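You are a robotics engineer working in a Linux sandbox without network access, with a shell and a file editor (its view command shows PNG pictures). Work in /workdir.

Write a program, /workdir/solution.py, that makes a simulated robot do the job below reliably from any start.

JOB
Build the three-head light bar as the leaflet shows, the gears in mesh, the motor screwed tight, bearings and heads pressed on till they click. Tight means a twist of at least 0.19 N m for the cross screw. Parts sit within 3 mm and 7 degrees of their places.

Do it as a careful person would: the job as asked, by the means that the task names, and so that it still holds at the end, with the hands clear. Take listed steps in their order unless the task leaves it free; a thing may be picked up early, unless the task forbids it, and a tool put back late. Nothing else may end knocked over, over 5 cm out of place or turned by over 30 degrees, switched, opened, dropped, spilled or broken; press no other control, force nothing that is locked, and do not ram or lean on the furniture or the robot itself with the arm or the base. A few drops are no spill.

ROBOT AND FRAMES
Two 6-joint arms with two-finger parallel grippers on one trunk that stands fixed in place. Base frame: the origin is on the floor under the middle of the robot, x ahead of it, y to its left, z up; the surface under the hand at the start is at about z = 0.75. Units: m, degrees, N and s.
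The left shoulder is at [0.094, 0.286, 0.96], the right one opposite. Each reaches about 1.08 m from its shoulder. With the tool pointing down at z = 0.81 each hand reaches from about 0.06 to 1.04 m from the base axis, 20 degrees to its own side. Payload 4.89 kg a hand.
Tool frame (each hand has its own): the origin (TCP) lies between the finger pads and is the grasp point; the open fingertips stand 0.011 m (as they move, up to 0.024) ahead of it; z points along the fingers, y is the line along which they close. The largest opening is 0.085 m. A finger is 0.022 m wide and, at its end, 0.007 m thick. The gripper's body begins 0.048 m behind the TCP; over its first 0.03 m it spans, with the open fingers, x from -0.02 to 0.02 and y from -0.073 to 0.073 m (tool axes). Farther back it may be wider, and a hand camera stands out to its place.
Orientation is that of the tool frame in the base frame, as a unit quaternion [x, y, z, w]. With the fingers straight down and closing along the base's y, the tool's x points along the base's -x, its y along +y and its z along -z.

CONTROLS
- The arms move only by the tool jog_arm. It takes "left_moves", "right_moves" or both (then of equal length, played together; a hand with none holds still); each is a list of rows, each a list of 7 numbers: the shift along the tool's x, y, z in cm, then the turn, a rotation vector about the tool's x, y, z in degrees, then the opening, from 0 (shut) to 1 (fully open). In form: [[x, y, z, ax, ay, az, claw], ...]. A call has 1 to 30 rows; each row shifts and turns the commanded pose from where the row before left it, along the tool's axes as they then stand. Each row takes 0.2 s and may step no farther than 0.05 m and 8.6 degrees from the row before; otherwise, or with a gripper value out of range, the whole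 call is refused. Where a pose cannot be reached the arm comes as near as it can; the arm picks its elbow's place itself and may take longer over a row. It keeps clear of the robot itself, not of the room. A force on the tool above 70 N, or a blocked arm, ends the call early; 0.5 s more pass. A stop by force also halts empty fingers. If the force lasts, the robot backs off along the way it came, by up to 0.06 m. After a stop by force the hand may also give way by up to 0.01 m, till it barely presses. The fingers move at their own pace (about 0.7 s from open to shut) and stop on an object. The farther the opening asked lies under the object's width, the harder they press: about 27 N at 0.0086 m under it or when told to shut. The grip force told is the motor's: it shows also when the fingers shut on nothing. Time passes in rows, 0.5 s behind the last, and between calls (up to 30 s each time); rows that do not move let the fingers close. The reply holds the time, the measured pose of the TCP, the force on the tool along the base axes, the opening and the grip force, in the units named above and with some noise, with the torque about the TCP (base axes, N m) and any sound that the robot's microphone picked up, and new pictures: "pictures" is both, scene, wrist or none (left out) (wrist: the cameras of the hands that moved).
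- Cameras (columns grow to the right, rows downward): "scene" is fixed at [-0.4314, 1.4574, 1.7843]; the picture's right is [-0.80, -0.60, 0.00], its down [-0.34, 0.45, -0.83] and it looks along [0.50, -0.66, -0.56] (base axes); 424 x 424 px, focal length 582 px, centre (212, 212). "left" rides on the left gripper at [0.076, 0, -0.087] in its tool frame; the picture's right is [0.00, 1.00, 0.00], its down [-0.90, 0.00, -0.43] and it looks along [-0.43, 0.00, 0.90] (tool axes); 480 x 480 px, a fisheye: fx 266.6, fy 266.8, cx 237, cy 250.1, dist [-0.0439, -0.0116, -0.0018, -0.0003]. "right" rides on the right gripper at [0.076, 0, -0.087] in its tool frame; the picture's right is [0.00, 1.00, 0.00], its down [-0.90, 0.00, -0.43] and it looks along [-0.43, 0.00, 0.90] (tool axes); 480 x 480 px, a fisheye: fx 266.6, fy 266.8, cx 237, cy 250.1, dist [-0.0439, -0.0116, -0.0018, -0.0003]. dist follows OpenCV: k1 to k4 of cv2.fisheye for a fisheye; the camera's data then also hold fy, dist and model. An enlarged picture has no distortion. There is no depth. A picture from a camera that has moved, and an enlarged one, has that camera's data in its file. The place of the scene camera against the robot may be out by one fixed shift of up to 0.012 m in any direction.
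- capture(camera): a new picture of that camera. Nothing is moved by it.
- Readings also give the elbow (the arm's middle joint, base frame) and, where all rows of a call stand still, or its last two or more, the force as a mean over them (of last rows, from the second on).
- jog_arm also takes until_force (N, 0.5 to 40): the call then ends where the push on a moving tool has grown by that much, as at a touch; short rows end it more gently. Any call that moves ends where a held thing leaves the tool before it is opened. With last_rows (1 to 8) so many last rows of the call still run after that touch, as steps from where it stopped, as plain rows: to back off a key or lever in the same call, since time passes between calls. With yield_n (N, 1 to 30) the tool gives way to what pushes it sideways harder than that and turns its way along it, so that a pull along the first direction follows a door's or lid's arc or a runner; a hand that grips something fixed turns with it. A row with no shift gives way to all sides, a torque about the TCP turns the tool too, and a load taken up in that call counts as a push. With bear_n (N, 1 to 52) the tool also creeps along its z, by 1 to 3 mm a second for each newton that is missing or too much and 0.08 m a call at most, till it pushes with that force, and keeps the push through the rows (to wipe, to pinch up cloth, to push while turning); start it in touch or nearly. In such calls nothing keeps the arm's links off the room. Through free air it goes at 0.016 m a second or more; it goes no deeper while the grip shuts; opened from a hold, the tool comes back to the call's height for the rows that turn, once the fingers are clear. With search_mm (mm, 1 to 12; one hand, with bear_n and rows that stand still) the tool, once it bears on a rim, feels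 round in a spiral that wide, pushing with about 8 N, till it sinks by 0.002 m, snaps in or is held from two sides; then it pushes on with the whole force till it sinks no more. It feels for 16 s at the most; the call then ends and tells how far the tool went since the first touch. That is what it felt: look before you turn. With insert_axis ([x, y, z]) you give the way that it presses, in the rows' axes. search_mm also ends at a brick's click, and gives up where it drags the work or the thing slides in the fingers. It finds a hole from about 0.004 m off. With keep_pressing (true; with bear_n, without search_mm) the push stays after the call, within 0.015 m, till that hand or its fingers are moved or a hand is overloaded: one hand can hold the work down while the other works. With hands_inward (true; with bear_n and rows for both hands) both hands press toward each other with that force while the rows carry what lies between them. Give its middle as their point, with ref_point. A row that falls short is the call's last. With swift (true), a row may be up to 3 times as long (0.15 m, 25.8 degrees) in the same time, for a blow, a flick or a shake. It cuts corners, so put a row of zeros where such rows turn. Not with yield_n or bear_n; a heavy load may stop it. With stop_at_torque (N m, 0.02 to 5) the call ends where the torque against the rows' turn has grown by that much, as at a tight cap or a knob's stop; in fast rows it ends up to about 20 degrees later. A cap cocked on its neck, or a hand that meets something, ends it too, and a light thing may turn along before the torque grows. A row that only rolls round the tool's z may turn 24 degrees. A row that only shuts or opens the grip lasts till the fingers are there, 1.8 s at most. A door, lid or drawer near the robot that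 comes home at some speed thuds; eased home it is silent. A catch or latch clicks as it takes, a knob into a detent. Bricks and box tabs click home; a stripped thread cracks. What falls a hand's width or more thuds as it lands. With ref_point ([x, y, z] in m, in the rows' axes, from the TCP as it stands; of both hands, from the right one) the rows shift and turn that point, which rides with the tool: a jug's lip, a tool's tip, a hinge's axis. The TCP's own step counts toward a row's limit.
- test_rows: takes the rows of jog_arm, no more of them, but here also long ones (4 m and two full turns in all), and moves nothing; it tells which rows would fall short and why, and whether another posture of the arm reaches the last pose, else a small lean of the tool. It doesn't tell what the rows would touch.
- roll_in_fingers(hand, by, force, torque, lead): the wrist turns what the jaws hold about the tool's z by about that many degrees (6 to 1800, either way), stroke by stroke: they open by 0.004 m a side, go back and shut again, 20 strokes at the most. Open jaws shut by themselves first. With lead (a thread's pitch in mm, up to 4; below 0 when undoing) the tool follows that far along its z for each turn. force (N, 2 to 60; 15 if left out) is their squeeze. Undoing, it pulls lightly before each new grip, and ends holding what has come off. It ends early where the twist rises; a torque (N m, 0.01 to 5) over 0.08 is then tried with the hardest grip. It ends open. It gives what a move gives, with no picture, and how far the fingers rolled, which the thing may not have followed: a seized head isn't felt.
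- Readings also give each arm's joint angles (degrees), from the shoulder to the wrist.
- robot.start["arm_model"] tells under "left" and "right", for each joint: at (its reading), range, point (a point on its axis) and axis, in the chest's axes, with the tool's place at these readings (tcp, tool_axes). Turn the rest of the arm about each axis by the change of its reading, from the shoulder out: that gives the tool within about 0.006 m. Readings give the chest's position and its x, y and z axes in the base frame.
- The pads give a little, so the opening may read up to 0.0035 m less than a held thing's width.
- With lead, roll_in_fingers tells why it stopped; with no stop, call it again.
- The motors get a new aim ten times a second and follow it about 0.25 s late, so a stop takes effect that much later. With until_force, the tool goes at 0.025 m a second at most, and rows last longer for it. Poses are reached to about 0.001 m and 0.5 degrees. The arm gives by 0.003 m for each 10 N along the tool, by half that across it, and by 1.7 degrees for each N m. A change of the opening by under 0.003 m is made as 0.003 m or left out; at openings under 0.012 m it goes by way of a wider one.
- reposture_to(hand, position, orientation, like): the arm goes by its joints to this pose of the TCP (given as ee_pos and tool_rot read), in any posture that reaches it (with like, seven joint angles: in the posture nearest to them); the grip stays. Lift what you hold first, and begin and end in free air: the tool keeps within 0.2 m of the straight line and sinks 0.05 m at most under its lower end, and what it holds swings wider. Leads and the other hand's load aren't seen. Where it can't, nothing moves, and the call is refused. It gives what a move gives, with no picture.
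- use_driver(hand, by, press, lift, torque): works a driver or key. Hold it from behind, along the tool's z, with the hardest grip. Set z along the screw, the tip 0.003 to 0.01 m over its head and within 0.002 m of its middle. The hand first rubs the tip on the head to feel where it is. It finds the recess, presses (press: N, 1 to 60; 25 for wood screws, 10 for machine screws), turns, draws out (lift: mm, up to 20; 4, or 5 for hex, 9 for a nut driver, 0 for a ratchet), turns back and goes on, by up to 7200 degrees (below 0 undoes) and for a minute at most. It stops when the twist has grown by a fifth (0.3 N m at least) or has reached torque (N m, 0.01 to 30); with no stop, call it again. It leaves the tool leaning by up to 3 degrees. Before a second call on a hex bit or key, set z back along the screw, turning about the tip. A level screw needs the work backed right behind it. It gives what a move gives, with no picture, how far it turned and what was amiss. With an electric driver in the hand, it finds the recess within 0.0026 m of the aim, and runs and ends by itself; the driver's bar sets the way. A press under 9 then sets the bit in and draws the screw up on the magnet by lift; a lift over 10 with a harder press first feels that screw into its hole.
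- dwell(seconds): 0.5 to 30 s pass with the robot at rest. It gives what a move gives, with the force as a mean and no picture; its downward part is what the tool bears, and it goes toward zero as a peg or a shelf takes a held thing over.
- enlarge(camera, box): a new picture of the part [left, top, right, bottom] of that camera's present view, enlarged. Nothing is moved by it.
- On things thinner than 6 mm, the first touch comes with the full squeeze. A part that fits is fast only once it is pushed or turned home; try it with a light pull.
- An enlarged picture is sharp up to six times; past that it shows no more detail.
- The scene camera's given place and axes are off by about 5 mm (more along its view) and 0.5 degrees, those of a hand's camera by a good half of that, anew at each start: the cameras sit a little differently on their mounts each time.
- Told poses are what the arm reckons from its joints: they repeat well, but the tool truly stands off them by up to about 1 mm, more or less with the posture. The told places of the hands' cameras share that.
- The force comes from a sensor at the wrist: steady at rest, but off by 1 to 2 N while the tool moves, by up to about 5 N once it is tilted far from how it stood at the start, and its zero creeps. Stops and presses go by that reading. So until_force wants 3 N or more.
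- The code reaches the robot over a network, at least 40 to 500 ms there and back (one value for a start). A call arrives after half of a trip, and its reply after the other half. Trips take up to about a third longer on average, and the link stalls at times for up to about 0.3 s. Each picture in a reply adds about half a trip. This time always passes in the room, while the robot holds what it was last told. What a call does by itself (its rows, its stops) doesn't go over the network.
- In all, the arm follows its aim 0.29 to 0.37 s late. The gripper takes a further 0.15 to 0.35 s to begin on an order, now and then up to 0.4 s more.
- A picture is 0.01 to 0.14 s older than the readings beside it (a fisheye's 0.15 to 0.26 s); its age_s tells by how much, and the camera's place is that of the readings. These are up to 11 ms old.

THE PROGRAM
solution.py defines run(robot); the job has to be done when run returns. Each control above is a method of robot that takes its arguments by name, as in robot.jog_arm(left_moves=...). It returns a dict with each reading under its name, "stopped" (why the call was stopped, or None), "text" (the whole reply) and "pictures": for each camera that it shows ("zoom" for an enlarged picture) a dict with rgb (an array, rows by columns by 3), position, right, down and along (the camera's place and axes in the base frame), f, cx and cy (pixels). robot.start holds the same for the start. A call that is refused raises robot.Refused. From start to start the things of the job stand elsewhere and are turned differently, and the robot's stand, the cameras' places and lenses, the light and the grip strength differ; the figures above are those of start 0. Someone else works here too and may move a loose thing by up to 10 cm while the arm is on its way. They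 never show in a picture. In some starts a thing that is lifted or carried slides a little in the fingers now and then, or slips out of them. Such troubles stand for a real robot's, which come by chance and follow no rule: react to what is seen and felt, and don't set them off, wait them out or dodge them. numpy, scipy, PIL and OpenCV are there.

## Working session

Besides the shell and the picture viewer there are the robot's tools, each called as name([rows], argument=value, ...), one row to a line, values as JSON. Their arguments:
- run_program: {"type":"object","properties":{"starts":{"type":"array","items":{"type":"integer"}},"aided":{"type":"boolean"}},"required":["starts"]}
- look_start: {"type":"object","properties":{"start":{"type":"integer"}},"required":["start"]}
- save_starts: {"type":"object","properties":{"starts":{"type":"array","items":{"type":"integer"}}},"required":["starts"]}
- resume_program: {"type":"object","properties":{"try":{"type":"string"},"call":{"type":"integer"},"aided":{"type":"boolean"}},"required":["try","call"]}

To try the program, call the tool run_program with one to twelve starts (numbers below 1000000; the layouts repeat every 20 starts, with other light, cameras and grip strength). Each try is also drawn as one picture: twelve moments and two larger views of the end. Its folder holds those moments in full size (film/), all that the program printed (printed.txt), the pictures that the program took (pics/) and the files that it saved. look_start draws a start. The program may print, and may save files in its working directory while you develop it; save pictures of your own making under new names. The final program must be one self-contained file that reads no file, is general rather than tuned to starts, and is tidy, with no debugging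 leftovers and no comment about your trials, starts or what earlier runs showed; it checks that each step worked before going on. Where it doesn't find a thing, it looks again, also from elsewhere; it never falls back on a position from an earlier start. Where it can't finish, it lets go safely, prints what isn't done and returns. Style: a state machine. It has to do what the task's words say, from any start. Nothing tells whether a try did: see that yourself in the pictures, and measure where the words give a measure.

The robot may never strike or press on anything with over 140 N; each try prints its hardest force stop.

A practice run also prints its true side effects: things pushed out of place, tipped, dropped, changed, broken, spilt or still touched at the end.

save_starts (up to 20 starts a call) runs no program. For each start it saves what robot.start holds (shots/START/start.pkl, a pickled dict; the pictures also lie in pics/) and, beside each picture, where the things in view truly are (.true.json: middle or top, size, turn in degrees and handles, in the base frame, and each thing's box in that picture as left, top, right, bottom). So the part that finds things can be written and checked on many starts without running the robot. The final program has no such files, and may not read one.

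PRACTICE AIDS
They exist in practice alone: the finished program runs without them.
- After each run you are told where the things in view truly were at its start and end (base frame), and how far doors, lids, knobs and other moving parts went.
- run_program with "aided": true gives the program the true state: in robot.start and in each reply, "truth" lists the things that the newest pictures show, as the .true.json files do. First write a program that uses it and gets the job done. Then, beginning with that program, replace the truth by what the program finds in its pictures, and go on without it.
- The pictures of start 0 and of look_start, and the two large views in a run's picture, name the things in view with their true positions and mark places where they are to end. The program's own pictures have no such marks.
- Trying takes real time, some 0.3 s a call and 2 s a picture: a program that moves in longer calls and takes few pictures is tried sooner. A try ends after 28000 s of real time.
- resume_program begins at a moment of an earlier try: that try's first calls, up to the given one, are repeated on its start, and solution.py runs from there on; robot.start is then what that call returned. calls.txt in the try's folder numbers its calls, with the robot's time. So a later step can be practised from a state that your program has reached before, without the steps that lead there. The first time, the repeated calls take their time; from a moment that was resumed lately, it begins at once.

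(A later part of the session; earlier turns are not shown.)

```bash
cd /workdir && cat src/10_geometry.py src/20_shapes.py
```

```text
"""Builds the three-head light bar in the order of the leaflet.

Frames: a pose is a 4x4 matrix. A part's frame has its origin in the middle of its foot and z up.
The "hand frame" is the tool frame turned half round its y axis, so that it lies along the base
axes when the fingers point straight down; the hand's camera then sits on its -x side.
"""
import copy
import itertools
from dataclasses import dataclass, field, replace
from enum import Enum, auto
from functools import cached_property, lru_cache

import cv2
import numpy as np
from scipy import ndimage
from scipy.spatial import ConvexHull, cKDTree
from scipy.spatial.transform import Rotation

MM = 1e-3
BENCH_Z = 0.75
UP = np.array([0.0, 0.0, 1.0])
LEVEL = np.eye(2, 3)


class Trouble(Exception):
    """A step did not go as planned."""


# ---------------------------------------------------------------------------------------------
# Geometry
# ---------------------------------------------------------------------------------------------

def pose(xyz=(0, 0, 0), yaw=0.0, pitch=0.0, roll=0.0):
    out = np.eye(4)
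    out[:3, :3] = Rotation.from_euler("ZYX", [yaw, pitch, roll], degrees=True).as_matrix()
    out[:3, 3] = xyz
    return out


def inverse(frame):
    out = np.eye(4)
    out[:3, :3] = frame[:3, :3].T
    out[:3, 3] = -frame[:3, :3].T @ frame[:3, 3]
    return out


def carry(frame, points):
    """Points given in a frame, as seen from outside it."""
    return np.asarray(points, float) @ frame[:3, :3].T + frame[:3, 3]


def shifted(frame, by):
    out = frame.copy()
    out[:3, 3] += by
    return out


def nudged(frame, step, pivot=(0, 0, 0)):
    """The frame turned by step[3:] (radians) about a point of its own and shifted by step[:3]."""
    out = np.eye(4)
    out[:3, :3] = Rotation.from_rotvec(step[3:]).as_matrix() @ frame[:3, :3]
    out[:3, 3] = carry(frame, pivot) + step[:3] - out[:3, :3] @ np.asarray(pivot, float)
    return out


def yaw_of(frame):
    """Heading in degrees, taken from the y axis so that a pitch leaves it unchanged."""
    return float(np.degrees(np.arctan2(-frame[0, 1], frame[1, 1])))


def tilt_of(frame):
    return float(np.degrees(np.arccos(np.clip(frame[2, 2], -1, 1))))


def wrap(angle, period=360.0):
    return (angle + period / 2) % period - period / 2


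def length(vector):
    return float(np.linalg.norm(vector))


def unit(vectors):
    return vectors / (np.linalg.norm(vectors, axis=-1, keepdims=True) + 1e-12)


def apart(a, b):
    """Level distance between the origins of two frames."""
    return length(a[:2, 3] - b[:2, 3])


def differ(a, b, lever=0.2):
    """Distance between two frames, a turn counting as its arc at the end of the lever."""
    return length(a[:3, 3] - b[:3, 3]) + lever * length(a[:3, :3] - b[:3, :3]) / np.sqrt(2)


class View:
    """A picture with its camera. The camera's frame has x to the right, y down and z ahead."""

    def __init__(self, picture, frame=None):
        self.picture = picture
        self.frame = self.told_frame(picture) if frame is None else frame
        self.focal = np.array([picture["f"], picture.get("fy", picture["f"])])
        self.centre = np.array([picture["cx"], picture["cy"]]) - 0.5
        self.dist = picture["dist"] if picture.get("model") == "fisheye" else None
        self.size = picture["rgb"].shape[0]
        self.hidden = np.zeros((self.size, self.size), np.uint8)

    @staticmethod
    def told_frame(picture):
        out = np.eye(4)
        axes = np.array([picture["right"], picture["down"], picture["along"]]).T
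        out[:3, :3] = Rotation.from_matrix(axes).as_matrix()
        out[:3, 3] = picture["position"]
        return out

    @property
    def eye(self):
        return self.frame[:3, 3]

    def smooth(self, sigma):
        return cv2.GaussianBlur(self.picture["rgb"].astype(np.float32), (0, 0), sigma)

    def _bend(self, angle):
        return 1 + np.polyval([*self.dist[::-1], 0], angle ** 2)

    def project(self, points):
        local = (points - self.eye) @ self.frame[:3, :3]
        if self.dist is None:
            flat = local[..., :2] / np.maximum(local[..., 2:], 5 * MM)
        else:
            off = np.linalg.norm(local[..., :2], axis=-1, keepdims=True) + 1e-12
            angle = np.minimum(np.arctan2(off, local[..., 2:]), 1.5)
            flat = local[..., :2] / off * angle * self._bend(angle)
        return flat * self.focal + self.centre

    def pixels_per_metre(self, point):
        return self.focal[0] / length(point - self.eye)

    def fill(self, mask, solids):
        """Paints convex solids, given by their corners, into a mask of the picture's size."""
        for corners in solids:
            hull = cv2.convexHull(np.clip(self.project(corners), -4000, 4000).astype(np.float32))
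            cv2.fillConvexPoly(mask, np.round(hull * 16).astype(np.int32), 1, shift=4)
        return mask

    def without(self, solids):
        """The same view, with what these solids cover left out."""
        view = copy.copy(self)
        view.hidden = self.fill(self.hidden.copy(), solids)
        return view


def sample(image, pixels, how=cv2.INTER_LINEAR, outside=0):
    """The image's values at an array of (column, row) places."""
    pixels = np.asarray(pixels, np.float32)
    if pixels.ndim == 2:
        return sample(image, pixels[None], how, outside)[0]
    return cv2.remap(image, pixels[..., 0], pixels[..., 1], how, borderValue=outside)


# ---------------------------------------------------------------------------------------------
# What the things look like: unions of convex solids, with marks on their faces (sizes in mm)
# ---------------------------------------------------------------------------------------------

# How the colour inside an edge differs from the colour outside it.
ANY = np.zeros(3)
BRIGHT = np.array([0.6, 0.5, 0.6])
DARK = -BRIGHT
RED = np.array([0.7, -0.6, -0.6])
YELLOW = np.array([1.0, 0.0, -1.0])
BLUE = np.array([-0.5, -0.7, 1.0])
NEAR, FAR = 1, -1


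def ring(radius, z, at=(0, 0), count=48):
    angle = np.arange(count) * 2 * np.pi / count
    return np.c_[at[0] + radius * np.cos(angle), at[1] + radius * np.sin(angle), np.full(count, z)] * MM


def turned(*profile, at=(0, 0), count=48):
    """A convex body of revolution from (radius, z) pairs."""
    return np.vstack([ring(radius, z, at, count) for radius, z in profile])


def mirrored(quarter, z):
    """An anticlockwise outline from its corners in the first quadrant, in short pieces since a
    fisheye bends long ones."""
    q = np.array(quarter, float)
    corners = np.vstack([q, q[::-1] * (-1, 1), -q, q[::-1] * (1, -1)])
    flat = np.vstack([np.linspace(a, b, 1 + int(length(b - a) / 50), endpoint=False)
                      for a, b in zip(corners, np.roll(corners, -1, 0))])
    return np.c_[flat, np.full(len(flat), z)] * MM


def prism(quarter, low, high):
    return np.vstack([mirrored(quarter, low), mirrored(quarter, high)])


def box(xs, ys, zs):
    return np.array(list(itertools.product(xs, ys, zs)), float) * MM


def teeth(count, root, tip, low, high):
    """Gear teeth, the first along x, with a ridge on top and below."""
    tooth = np.vstack([box([root - 0.3], (-2.35, 2.35), (low + 2, high - 2)),
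                       box([tip], (-0.6, 0.6), (low + 2, high - 2)),
                       box((root - 0.3, tip), [0], (low, high))])
    return [carry(pose(yaw=360 * k / count), tooth) for k in range(count)]


@dataclass
class Mark:
    """An anticlockwise level loop, seen from above: all of it, or only its NEAR or FAR side."""
    loop: np.ndarray
    cue: np.ndarray
    side: int = 0


@dataclass
class Shape:
    solids: list
    outline: object = None                      # colour cue of the outline; None leaves it unused
    marks: list = field(default_factory=list)

    def __post_init__(self):
        self.corners = np.vstack(self.solids)
        self.height = self.corners[:, 2].max()
        self.radius = np.linalg.norm(self.corners[:, :2], axis=1).max()
        self.middle = np.array([0, 0, (self.corners[:, 2].min() + self.height) / 2])
        self.reach = np.linalg.norm(self.corners - self.middle, axis=1).max()

    def at(self, frame):
        return [carry(frame, corners) for corners in self.solids]

    @cached_property
    def points(self):
        """Points some 3 mm apart all over its faces."""
        points = [self.corners]
        for solid in self.solids:
            for triangle in solid[ConvexHull(solid).simplices]:
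                count = 1 + int(np.ptp(triangle, axis=0).max() / (3 * MM))
                low, high = np.triu_indices(count + 1)
                points.append(np.c_[low, high - low, count - high] @ triangle / count)
        points = np.vstack(points)
        return points[np.unique(np.round(points / (3 * MM)) @ (1, 1e3, 1e6), return_index=True)[1]]


PLATE_Z = 33 * MM
SEATS_X = (-85.0, 18.0, 121.0)
IDLERS_X = (-33.5, 69.5)
MOTOR_X = -129.0
POSTS = ((MOTOR_X, -37.0), (MOTOR_X, 37.0))
ENDS_X = (-173.5, 173.5)
PINS = tuple(itertools.product(ENDS_X, (-30.0, 30.0)))

CHASSIS = Shape(
    [prism([(183.7, 52.2)], 0, 7), prism([(162.6, 50)], 7, 33), prism([(162.6, 52)], 7, 30)]
    + [turned((16.3, 33), (16.3, 37), at=(x, 0)) for x in SEATS_X]
    + [turned((8, 33), (8, 45), at=(x, 0)) for x in IDLERS_X]
    + [turned((4, 45), (4, 67), at=(x, 0)) for x in IDLERS_X]
    + [turned((4.2, 33), (4.2, 63.4), at=at) for at in POSTS]
    + [turned((3, 7), (3, 21.5), at=at) for at in PINS],
    marks=[Mark(mirrored([(162.6, 50)], 33), BRIGHT)]
    + [Mark(ring(16.25, 36.2, (x, 0)), ANY) for x in SEATS_X]
    + [Mark(ring(7.85, 45, (x, 0)), YELLOW) for x in IDLERS_X]
    + [Mark(ring(7.9, 33.3, (x, 0)), YELLOW, NEAR) for x in IDLERS_X]
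    + [Mark(ring(2.75, 67, (x, 0)), BRIGHT) for x in IDLERS_X]
    + [Mark(ring(2.75, 62.7, at), DARK) for at in POSTS])
BEARING = Shape(
    [turned((13, 0), (13, 11.4), (12.4, 12))],
    marks=[Mark(ring(10.75, 12.1), RED), Mark(ring(7.8, 12.1), -RED), Mark(ring(5.2, 11), DARK)])
SPINDLE = Shape(
    [turned((5, 0), (5, 10)), turned((25.2, 10), (25.2, 18)), turned((10.5, 18), (10.5, 59.3), (9.7, 60)),
     turned((7.9, 60), (7.9, 68.7), (6.5, 70))] + teeth(22, 25.2, 30.6, 10, 18), DARK)
IDLER = Shape(
    [turned((20.2, 0), (20.2, 8)), turned((10.3, 8), (10.3, 19.4), (9.7, 20))] + teeth(18, 20.2, 25.6, 0, 8),
    YELLOW, [Mark(ring(4.3, 20), DARK)])
SLEEVE = Shape([turned((8.05, 0), (8.05, 26.1), (7.45, 26.7))], ANY, [Mark(ring(4.55, 25.6), DARK)])
MOTOR = Shape(
    [prism([(21, 16), (16, 21)], 18.7, 45), prism([(21, 21.5), (9.1, 46.1)], 14.7, 18.7), turned((13, 0), (13, 14.7))],
    ANY, [Mark(ring(7.95, 45), DARK), Mark(ring(4.05, 45), BRIGHT)]
    + [Mark(ring(4.55, 18.7, (0, y)), ANY) for _, y in POSTS])
SCREW = Shape([turned((2.1, 0), (2.85, 1.2), (2.85, 14)), turned((5.35, 14), (5.35, 17.1), (4.4, 18.2))], ANY,
              [Mark(ring(4.4, 18.2), ANY), Mark(ring(2.9, 18.2), ANY), Mark(ring(5.35, 17.1), ANY, NEAR)])
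HEAD = Shape(
    [turned((17, 0), (23, 6), (23, 38.8), (21.8, 40))], DARK,
    [Mark(ring(19.4, 40), BRIGHT, NEAR), Mark(ring(19.0, 37.7), BRIGHT, FAR)]
    + [Mark(ring(23.1, z), DARK, NEAR) for z in (13, 18)] + [Mark(ring(23.3, z), BRIGHT, NEAR) for z in (11.1, 16.1)])
BLOCK = Shape([prism([(52, 8.1), (50.1, 10)], 0, 36)], ANY)
DRIVER = Shape(
    [turned((8, 91.8), (12.3, 95.8), (12.3, 99), (11, 113.4)),
     np.vstack([turned((11, 113.4), (11.7, 194), (10.5, 195.5)), turned((15.7, 142.5), (15.7, 182), count=6)])], BLUE)
STAND = Shape([prism([(35, 52.5)], 0, 70)], None, [Mark(mirrored([(35, 52.5)], 70), ANY), Mark(ring(5.2, 70), DARK)])
LONG_RACK = Shape([prism([(26, 102.5)], 0, 16)], RED)
SHORT_RACK = Shape([prism([(20, 45)], 0, 16)], RED)


def finger_reach(opening):
    """How far the fingertips stand ahead of the TCP."""
    return np.sqrt(0.0572 ** 2 - (opening / 2 - 0.0057) ** 2) - 0.0331


def hand_shape(opening):
    half, tip = opening / 2 / MM, -finger_reach(opening) / MM
    finger = [box((-11, 11), (half, half + 7), (tip, tip + 37.5)),
              box((-7.5, 7.5), (half + 7, half + 13), (tip + 6.5, tip + 43)),
              np.vstack([box((-14, 14), (half + 4, half + 31), [tip + 39]), box((-18, 18), (12, 68), (70, 88))])]
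    return Shape(finger + [solid * (1, -1, 1) for solid in finger]
                 + [np.vstack([box((-11, 11), (-40, 40), [48]), box((-20, 20), (-40, 40), (53, 100))]),
                    turned((39, 100), (43, 190), count=12),
                    box((30, 55), (-15, 15), (82, 130)), box((-97, -38), (-13, 13), (80, 130))])
```

```bash
cd /workdir && cat src/30_fit.py src/40_survey.py
```

```text
# ---------------------------------------------------------------------------------------------
# Fitting a shape to the edges in pictures
# ---------------------------------------------------------------------------------------------

@dataclass
class Edges:
    points: np.ndarray      # on the shape, in its own frame
    pixels: np.ndarray
    normals: np.ndarray     # outward, in the picture
    cues: np.ndarray


def loop_edges(view, frame, loop, spacing):
    """Evenly spaced points round a closed loop, with their pixels and outward normals."""
    flat = np.clip(view.project(carry(frame, loop)), -4000, 4000)
    steps = np.roll(flat, -1, 0) - flat
    sizes = np.linalg.norm(steps, axis=1) + 1e-9
    ends = np.cumsum(sizes)
    count = int(np.clip(ends[-1] / spacing, 12, 1500))
    along = (np.arange(count) + 0.5) * ends[-1] / count
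    side = np.searchsorted(ends, along)
    share = 1 - (ends[side] - along) / sizes[side]
    points = loop[side] + (np.roll(loop, -1, 0) - loop)[side] * share[:, None]
    sense = np.sign(np.sum(flat[:, 0] * steps[:, 1] - flat[:, 1] * steps[:, 0]))
    normals = sense * steps[side][:, ::-1] * (1, -1) / sizes[side, None]
    return points, view.project(carry(frame, points)), normals


def expected_edges(view, shape, frame, spacing=4.0):
    """The edges of a shape that should show in a view."""
    solids = shape.at(frame)
    blank = np.zeros_like(view.hidden)
    hidden = cv2.dilate(view.hidden, np.ones((7, 7), np.uint8))
    hidden[:4] = hidden[-4:] = hidden[:, :4] = hidden[:, -4:] = 1
    loops = []
    if shape.outline is not None:
        body = view.fill(blank.copy(), solids)
        for own, placed in zip(shape.solids, solids):
            order = cv2.convexHull(view.project(placed).astype(np.float32), returnPoints=False)
            loops.append((Mark(own[order[:, 0]], shape.outline), body))
    eye = carry(inverse(frame), view.eye)
    covers = {}
    for mark in shape.marks:
        level = mark.loop[0, 2]
        if eye[2] - level > 0.2 * length(eye - mark.loop.mean(0)):
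            if level not in covers:
                covers[level] = view.fill(blank.copy(), [carry(frame, np.maximum(own, (-1, -1, level)))
                                                         for own in shape.solids if own[:, 2].max() > level + 2.5 * MM])
            loops.append((mark, covers[level]))
    found = [(np.zeros((0, 3)), np.zeros((0, 2)), np.zeros((0, 2)), np.zeros((0, 3)))]
    for mark, cover in loops:
        points, pixels, normals = loop_edges(view, frame, mark.loop, spacing)
        free = ((sample(hidden, pixels, cv2.INTER_NEAREST, 1) == 0)
                & (sample(cover, pixels + 2 * normals, cv2.INTER_NEAREST) == 0))
        if mark.side:
            free &= mark.side * (unit(points - mark.loop.mean(0)) * unit(eye - points)).sum(1) > 0.12
        found.append((points[free], pixels[free], normals[free], np.tile(mark.cue, (free.sum(), 1))))
    return Edges(*map(np.vstack, zip(*found)))


def contrast(step, cues):
    """How strongly colour steps (edge, place, channel) answer to their edges' cues."""
    wanted = np.einsum("epc,ec->ep", step, cues)
    return np.where(cues.any(1)[:, None], wanted, np.linalg.norm(step, axis=2))


def find_edges(image, edges, reach):
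    """For each expected edge: how far out the picture's edge lies (pixels), and how strong it is."""
    reach = int(np.ceil(reach))
    offsets = np.arange(-reach - 2, reach + 3)
    profile = sample(image, edges.pixels[:, None] + edges.normals[:, None] * offsets[None, :, None])
    strength = contrast(profile[:, :-2] - profile[:, 2:], edges.cues)
    before, here, after = strength[:, :-2], strength[:, 1:-1], strength[:, 2:]
    offsets = offsets[2:-2]
    peaks = np.where((here >= before) & (here > after), np.maximum(here, 0), 0)
    best = np.arange(len(here)), (np.sqrt(peaks) * np.exp(-0.7 * (offsets / reach) ** 2)).argmax(1)
    bend = np.minimum(before[best] - 2 * here[best] + after[best], -1e-6)
    return offsets[best[1]] + np.clip((before[best] - after[best]) / (2 * bend), -0.5, 0.5), peaks[best]


def slide(views, shape, frame, ranges):
    """Slides a shape both ways along some vectors to where the pictures agree best.
    Returns (score, frame)."""
    spans = np.linalg.norm(ranges, axis=1) * views[0].pixels_per_metre(carry(frame, shape.middle))
    stride = max(spans.max() / (44 / len(spans)), 1.5)
    shares = np.meshgrid(*(np.linspace(-1, 1, 2 * int(np.ceil(span / stride)) + 1) for span in spans))
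    moves = np.stack(shares, -1).reshape(-1, len(spans)) @ ranges
    scores = -np.linalg.norm(moves, axis=1) * MM
    for view in views:
        edges = expected_edges(view, shape, frame, spacing=7.0)
        if len(edges.points) >= 12:
            image = view.smooth(0.5 * stride)
            some = slice(None, None, 1 + len(edges.points) * len(moves) // 300000)
            pixels = view.project(carry(frame, edges.points[some])[:, None] + moves)
            across = stride * edges.normals[some, None]
            step = sample(image, pixels - across) - sample(image, pixels + across)
            inside = np.abs(pixels - view.size / 2).max(2) < view.size / 2 - stride - 1
            scores += (np.clip(contrast(step, edges.cues[some]) / 40, 0, 1) * inside).mean(0)
    return float(scores.max()), shifted(frame, moves[scores.argmax()])


def best_slide(views, shape, frames, ranges):
    """The best frame that sliding finds from any of these."""
    return max((slide(views, shape, frame, ranges) for frame in frames), key=lambda found: found[0])[1]


@dataclass
class Fit:
    frame: np.ndarray
    match: float            # share of the expected edges that the pictures show, in the worst direction
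    step: np.ndarray        # the fitted numbers


def best_fit(fits):
    return max(fits, key=lambda fit: fit.match)


def fit_edges(views, shape, arrange, spread, reaches):
    """Robust least squares. arrange(step) gives the shape's frame and those of the cameras;
    spread says how far each number of the step is expected to stray from zero."""
    images = [view.smooth(1.0) for view in views]
    spread = np.asarray(spread, float)
    step = np.zeros(len(spread))

    def place(trial):
        frame, cameras = arrange(trial)
        for view, camera in zip(views, cameras):
            view.frame = camera
        return frame

    def observe(reach):
        frame, seen = place(step), []
        for view, image in zip(views, images):
            edges = expected_edges(view, shape, frame)
            if len(edges.points):
                span = max(reach * view.pixels_per_metre(carry(frame, edges.points.mean(0))), 2.0)
                seen.append((view, edges, span, *find_edges(image, edges, span)))
        return seen

    def misses(trial, seen):
        frame = place(trial)
        return np.concatenate([((view.project(carry(frame, e.points)) - e.pixels) * e.normals).sum(1) - offset
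                               for view, e, _, offset, _ in seen])

    for reach in reaches:
        seen = observe(reach)
        if not seen:
            return Fit(place(step), 0.0, step)
        trust = np.concatenate([np.clip((strength - 4) / 25, 0, 1) for *_, strength in seen])
        spans = np.concatenate([np.full(len(offset), span) for _, _, span, offset, _ in seen])
        miss = misses(step, seen)
        slopes = np.array([(misses(step + 1e-5 * axis, seen) - miss) / 1e-5 for axis in np.eye(len(step))]).T
        change = np.zeros(len(step))
        for width in (1.0, 0.5, 0.3, 0.25, 0.25):
            weight = 0.15 * trust / (1 + ((miss + slopes @ change) / (width * spans)) ** 2) ** 2
            normal = slopes.T @ (weight[:, None] * slopes) + np.diag(spread ** -2.0)
            change = -np.linalg.solve(normal, slopes.T @ (weight * miss) + step / spread ** 2)
        step = step + change
    shown, expected = np.zeros((2, 2)), np.eye(2)
    for view, edges, span, *found in observe(0.6 * MM):
        uncued = find_edges(images[views.index(view)], replace(edges, cues=0 * edges.cues), span)
        hits = edges.normals[np.any([(np.abs(offset) < max(1.3, span / 2)) & (strength > least)
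                                     for (offset, strength), least in ((found, 7), (uncued, 14))], axis=0)]
        shown, expected = shown + hits.T @ hits, expected + edges.normals.T @ edges.normals
    return Fit(place(step), float(np.linalg.eigvals(np.linalg.solve(expected, shown)).real.min()), step)


def fit_pose(views, shape, frame, shift_mm, turn_deg, reach=2 * MM, pivot=None):
    """Refines a shape's frame; shift_mm and turn_deg say how far off it may be along each axis."""
    pivot = shape.middle if pivot is None else pivot
    cameras = [view.frame for view in views]
    spread = np.r_[np.multiply(shift_mm, MM), np.radians(turn_deg)]
    reaches = [*np.geomspace(reach, 0.5 * MM, 4), 0.4 * MM]
    return fit_edges(views, shape, lambda step: (nudged(frame, step, pivot), cameras), spread, reaches)


# ---------------------------------------------------------------------------------------------
# Finding the things on the bench
# ---------------------------------------------------------------------------------------------

CELL = 2 * MM
PART, WOOD, PLASTIC = range(3)


@dataclass(eq=False)
class Kind:
    name: str
    shape: Shape
    count: int
    period: float           # the turn in degrees after which it looks the same; 0 if it is round
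    stuff: int
    level: float            # height of the face that shows most from above, mm
    colour: tuple           # of that face: lightness, redness and blueness against the bench
    rests: tuple = ()       # (pitch, roll) of the ways it can lie when fallen, the handiest first


chassis = Kind("chassis", CHASSIS, 1, 180, PART, 30, (0.15, 0.33, 0.13))
spindle = Kind("spindle", SPINDLE, 3, 360 / 22, PART, 20, (-1.05, 0.28, 0.12), ((21, 0), (113, 0)))
long_rack = Kind("spindle rack", LONG_RACK, 1, 180, WOOD, 16, (-0.1, 0.68, -0.34))
stand = Kind("driver stand", STAND, 1, 180, WOOD, 70, (0.0, 0.68, -0.32))
motor = Kind("motor", MOTOR, 1, 180, PART, 24, (0.06, 0.3, 0.12), ((0, 24), (90, 0)))
block = Kind("end block", BLOCK, 2, 180, PART, 36, (-0.65, 0.3, 0.13), ((90, 0), (0, 90), (180, 0)))
head = Kind("head", HEAD, 3, 0, PART, 39, (0.2, 0.24, 0.15), ((90, 0), (180, 0)))
idler = Kind("idler", IDLER, 2, 20, PART, 8, (0.27, 0.36, -0.1), ((50, 0), (143, 0), (180, 0)))
bearing = Kind("bearing", BEARING, 3, 0, PART, 12, (-0.3, 0.57, 0.07), ((90, 0),))
sleeve = Kind("sleeve", SLEEVE, 2, 0, PART, 24, (0.18, 0.32, 0.08), ((90, 0),))
screw = Kind("screw", SCREW, 2, 0, PART, 17, (0.04, 0.24, 0.08), ((79, 0), (180, 0)))
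short_rack = Kind("screw rack", SHORT_RACK, 1, 180, WOOD, 16, (-0.1, 0.63, -0.32))
driver = Kind("driver", DRIVER, 1, 60, PLASTIC, 150, (-0.6, -0.05, 0.85), ((0, 88),))
unknown = Kind("unknown thing", SCREW, 0, 0, PART, 0, ())
SOUGHT = (spindle, long_rack, stand, motor, block, head, idler, bearing, sleeve, screw, short_rack)
RACK_LIFT = 6 * MM      # a spindle stands that much higher in its rack


@dataclass(eq=False)
class Thing:
    kind: Kind
    frame: np.ndarray
    shape: Shape = None

    def __post_init__(self):
        self.shape = self.shape or self.kind.shape

    @property
    def solids(self):
        return self.shape.at(self.frame)

    @property
    def middle(self):
        return carry(self.frame, self.shape.middle)

    @property
    def top(self):
        return carry(self.frame, self.shape.corners)[:, 2].max()

    @property
    def floor(self):
        return max(carry(self.frame, self.shape.corners)[:, 2].min(), BENCH_Z)

    @property
    def fallen(self):
        return tilt_of(self.frame) > 10 or self.floor > BENCH_Z + 0.01


def is_green(rgb):
    red, green, blue = np.moveaxis(rgb, 2, 0)
    return (green > 1.22 * red) & (green > 1.03 * blue) & (green > 45)


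def colours(view):
    """Lightness, redness and blueness of each pixel, as logarithms against the bench near it."""
    rgb = view.smooth(0.7) + 4
    bench = is_green(rgb) & (view.hidden == 0)
    if bench.sum() < 100:
        return np.zeros_like(rgb)
    rgb = np.log(rgb / np.median(rgb[bench], axis=0))
    weight = bench.astype(np.float32)
    nearby = cv2.GaussianBlur(rgb * weight[..., None], (0, 0), 25)
    rgb -= nearby / (cv2.GaussianBlur(weight, (0, 0), 25)[..., None] + 0.02)
    return rgb @ np.float32([[0, 1, 0], [1, -1, -1], [0, 0, 1]])


def ramp(values, zero, one):
    return np.clip((values - zero) / (one - zero), 0, 1)


def level_grid(low, high, step):
    xs, ys = np.meshgrid(np.arange(low[0], high[0], step), np.arange(low[1], high[1], step), indexing="ij")
    return np.dstack([xs, ys, np.full(xs.shape, BENCH_Z)])


def bench_extent(views):
    """The corners of the largest green patch at the bench's height."""
    grid = level_grid((0, -1.2), (1.4, 1.2), 4 * MM)
    green = np.maximum.reduce([sample(np.uint8(is_green(view.smooth(1.0) + 1)), view.project(grid), cv2.INTER_NEAREST)
                               for view in views])
    labels, _ = ndimage.label(cv2.morphologyEx(green, cv2.MORPH_OPEN, np.ones((5, 5))))
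    patch = grid[labels == 1 + np.bincount(labels.ravel())[1:].argmax(), :2]
    return patch.min(0), patch.max(0)


def footprint(shape, yaw):
    """Weights for the inside of a shape seen from above, and for a band round it."""
    fine, half = 4, int(shape.radius / CELL) + 6
    size = (2 * half + 1) * fine
    mask = np.zeros((size, size), np.uint8)
    for corners in shape.at(pose(yaw=yaw)):
        cv2.fillConvexPoly(mask, cv2.convexHull(np.int32(corners[:, 1::-1] / CELL * fine + size / 2)), 1)
    gap = cv2.distanceTransform(1 - mask, cv2.DIST_L2, 3) * CELL / fine
    parts = [cv2.resize(np.float32(part), None, fx=1 / fine, fy=1 / fine, interpolation=cv2.INTER_AREA)
             for part in (mask, (gap > 1.5 * MM) & (gap < 8 * MM))]
    return [part / part.sum() for part in parts]


class Survey:
    """Wide views of the bench, merged into maps at any height. What is explained is left out."""

    def __init__(self, views, low, high):
        self.views = views
        self.grid = level_grid(low - 0.02, high + 0.02, CELL)
        self.layers = []
        for view in views:
            colour = colours(view)
            _, red, blue = np.moveaxis(colour, 2, 0)
            wood, plastic = ramp(red, 0.42, 0.55) * ramp(blue, -0.1, -0.2), ramp(blue, 0.3, 0.5)
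            part = ramp(red, 0.07, 0.2) * (1 - cv2.dilate(wood + plastic, np.ones((3, 3))))
            self.layers.append((np.dstack([part, wood, plastic]), colour, self.bench_mask(view, red < 0.1)))

    def bench_mask(self, view, green):
        """The part of a picture that the bench's top takes up: the hull of its green."""
        cells = sample(np.uint8(green & is_green(view.smooth(0.7))), view.project(self.grid), cv2.INTER_NEAREST)
        cells = cv2.findNonZero(cv2.morphologyEx(cells, cv2.MORPH_OPEN, np.ones((9, 9))))
        mask = np.zeros_like(view.hidden)
        if cells is not None:
            columns, rows = cv2.convexHull(cells)[:, 0].T
            corners = self.grid[rows, columns]
            rim = np.linspace(corners, np.roll(corners, -1, 0), 30, axis=1).reshape(-1, 3)
            cv2.fillPoly(mask, [np.int32(view.project(rim).round())], 1)
        return cv2.erode(mask, np.ones((3, 3)))

    def explain(self, thing):
        self.views = [view.without(thing.solids) for view in self.views]
        return thing

    def nearest_views(self, frame):
        return sorted(self.views, key=lambda view: apart(view.frame, frame))[:3]

    def merged(self, level, stuff):
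        """Maps of how much each cell looks like that stuff, of its colour and of how well it is seen.
        A view counts little where wood hides a part or a part hides wood."""
        total = np.zeros(self.grid.shape[:2] + (5,), np.float32)
        for view, (stuffs, colour, on_bench) in zip(self.views, self.layers):
            under = (view.eye[:2] - self.grid[0, 0, :2]) / CELL
            near = tuple(slice(max(0, int(at - 125)), int(at + 125)) for at in under)
            points = self.grid[near] + level * UP
            pixels = view.project(points)
            free = on_bench * (1 - cv2.dilate(view.hidden, np.ones((7, 7), np.uint8)))
            shares = sample(stuffs, pixels)
            other = (shares.max(2) - shares[..., stuff]) * (stuff != PLASTIC)
            weight = (sample(free, pixels, cv2.INTER_NEAREST) * (1.1 - other)
                      * np.exp(-((points - view.eye)[..., :2] ** 2).sum(2) / 0.12 ** 2))
            values = np.dstack([shares[..., stuff], sample(colour, pixels), np.ones(weight.shape)])
            total[near] += weight[..., None] * values
        mean = total / (total[..., 4:] + 0.005)
        return mean[..., 0], mean[..., 1:4], mean[..., 4]

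    def candidates(self, kind):
        """The frames at which outline and colour fit an upright thing of that kind, the best first."""
        share, colour, seen = self.merged(kind.level * MM, kind.stuff)
        best, yaws = np.zeros_like(share), np.zeros_like(share)
        for yaw in np.arange(0, 180, np.degrees(5 * MM / kind.shape.radius)) if kind.period == 180 else [0]:
            inside, band = footprint(kind.shape, yaw)
            score = cv2.filter2D(share - 0.5 * seen, -1, inside - band, borderType=cv2.BORDER_CONSTANT)
            yaws[score > best] = yaw
            best = np.maximum(best, score)
        found = []
        for cell in zip(*np.nonzero((best > 0.3) & (best == ndimage.maximum_filter(best, 9)))):
            inside, _ = footprint(kind.shape, yaws[cell])
            cells = (np.indices(inside.shape).transpose(1, 2, 0) - len(inside) // 2 + cell)[..., ::-1]
            tint = np.tensordot(inside, sample(colour, cells), 2) / ((inside * sample(seen, cells)).sum() + 0.01)
            score = best[cell] - 0.1 * length((tint - kind.colour) / (0.2, 0.1, 0.07))
            if score > (0.3 if kind.stuff == WOOD else 0.42):
                found.append((score, pose(self.grid[cell], yaws[cell])))
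        frames = []
        for _, frame in sorted(found, key=lambda entry: -entry[0]):
            if all(apart(frame, other) > min(kind.shape.radius, 0.025) for other in frames):
                frames.append(frame)
        return frames

    def find(self, kind, count, places=None):
        """Up to so many upright things of a kind: anywhere, or only at the given places."""
        frames = [frame for frame in (self.candidates(kind) if count > 0 else [])
                  if places is None or any(apart(frame, place) < 8 * MM for place in places)]
        if kind is stand:       # its sides show and blur its outline
            frames = [best_slide(self.nearest_views(frame), STAND, [frame @ pose(yaw=yaw) for yaw in range(0, 180, 5)],
                                 0.025 * LEVEL) for frame in frames[:count]]
        fits = [fit_pose(self.nearest_views(frame), kind.shape, frame, (1.5, 1.5, 0.01),
                         (0.01, 0.01, 3 if kind.period == 180 else 0.01), reach=max(3 * MM, 0.08 * kind.shape.radius))
                for frame in frames[:count]]
        things = [self.explain(Thing(kind, fit.frame)) for fit in fits]
        if kind is stand and things and self.share_at(driver, things[0].frame) > 0.3:
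            things.append(self.explain(Thing(driver, things[0].frame)))
        return things

    def find_chassis(self, known):
        """The chassis' frame or None. The marks on the plate tell which end is which."""
        shape = known.shape if known else CHASSIS
        plate, fittings = Shape(shape.solids, marks=shape.marks[:1]), Shape(shape.solids, marks=shape.marks[1:])
        fits = []
        found = [frame @ pose((x, 0, 0)) for frame in self.candidates(chassis)[:1] for x in (0, -0.03, 0.03)]
        for frame in ([known.frame] if known else []) + found:
            views = self.nearest_views(frame)
            frame = slide(views[:1], plate, frame, 0.025 * LEVEL)[1]
            fits.append(fit_pose(views, plate, frame, (5, 5, 0.01), (0.01, 0.01, 2), reach=5 * MM))
        if not fits or (fit := best_fit(fits)).match < 0.1:
            return None
        views, ways = self.nearest_views(fit.frame), (fit.frame, fit.frame @ pose(yaw=180))
        return max(ways, key=lambda way: slide(views, fittings, way, 4 * MM * LEVEL)[0])

    def share_at(self, kind, frame):
        cell = np.round((frame[:2, 3] - self.grid[0, 0, :2]) / CELL).astype(int)
        return self.merged(kind.level * MM, kind.stuff)[0][tuple(cell)]

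    def clutter(self):
        """All that is still unexplained: points on the large patches, and the small ones as things. A large
        patch is taken to rise away from the robot as the leaflet does, and a blue one to be as high as a bin."""
        part, wood, plastic = (self.merged(8 * MM, stuff)[0] for stuff in (PART, WOOD, PLASTIC))
        blue = cv2.morphologyEx(np.uint8(plastic > 0.5), cv2.MORPH_OPEN, np.ones((25, 25)))
        blue = cv2.dilate(blue, np.ones((15, 15)))
        taken = cv2.morphologyEx(np.uint8(part + wood + plastic > 0.53), cv2.MORPH_OPEN, np.ones((3, 3))) | blue
        labels, count = ndimage.label(taken)
        large, small = [], []
        for patch in (labels == label for label in range(1, count + 1)):
            size = np.sqrt(patch.sum()) * CELL
            if size > 0.1:
                height = np.minimum(0.16 * blue + 1.9 * CELL * np.cumsum(patch, axis=0) + 0.015, 0.29)
                patch[::2] = patch[:, ::2] = False
                large.append(self.grid[patch] + height[patch, None] * UP)
            else:
                middle = self.grid[patch].mean(0)
                outline = (self.grid[patch] - middle)[ConvexHull(self.grid[patch, :2]).vertices]
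                solid = np.vstack([outline, outline + min(size, 0.06) * UP])
                small.append(Thing(unknown, pose(middle), Shape([solid])))
        return large, small


class Bench:
    """What is known of the things on the bench. The work is the chassis with all that is built on."""

    def __init__(self, views):
        self.low, self.high = bench_extent(views)
        self.work = None
        self.built = []
        self.loose = []
        self.clutter = []

    def all(self, kind):
        return [thing for thing in self.loose if thing.kind is kind]

    def missing(self, kind):
        return kind.count - self.built.count(kind) - len(self.all(kind))

    def recognise(self, views):
        low, high = bench_extent(views)
        self.low, self.high = np.maximum(self.low, low), np.minimum(self.high, high)
        survey = Survey(views, self.low, self.high)
        frame = survey.find_chassis(self.work)
        if frame is None:
            raise Trouble("the chassis is not in sight")
        if self.built:
            frame = min((frame, frame @ pose(yaw=180)), key=lambda way: differ(way, self.work.frame))
        if self.work is None:
            self.work = Thing(chassis, frame)
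        elif differ(frame, self.work.frame) > 5 * MM:
            self.work.frame = frame
        survey.explain(self.work)
        places = {kind: [thing.frame for thing in self.all(kind)] for kind in SOUGHT}
        self.loose = [thing for kind in SOUGHT for thing in survey.find(kind, len(places[kind]), places[kind])]
        for kind in SOUGHT:
            self.loose += survey.find(kind, self.missing(kind))
        for rack, thing in itertools.product(self.all(long_rack), self.all(spindle)):
            if (np.abs(carry(inverse(rack.frame), thing.middle)) < LONG_RACK.corners.max(0))[:2].all():
                thing.frame = shifted(thing.frame, RACK_LIFT * UP)
        self.clutter, unexplained = survey.clutter()
        self.loose += unexplained

    def obstacles(self, but=None):
        things = [thing for thing in (self.work, *self.loose) if thing and thing is not but]
        points = [carry(thing.frame, thing.shape.points) for thing in things]
        return np.vstack([np.zeros((0, 3)), *self.clutter, *points])

    def strays(self, view, near):
        """Unexplained things that a wide view shows near a frame."""
        survey = Survey([view], self.low, self.high)
        for thing in (self.work, *self.loose):
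            survey.explain(thing)
        known = cKDTree(self.obstacles()[:, :2])
        return [thing for thing in survey.clutter()[1] if apart(thing.frame, near) < 0.09
                and thing.shape.height > 7 * MM and known.query(thing.middle[:2])[0] > 7 * MM]

    def build_in(self, kind, place):
        self.built.append(kind)
        self.work.shape = Shape(self.work.shape.solids + kind.shape.at(place), marks=CHASSIS.marks)
```

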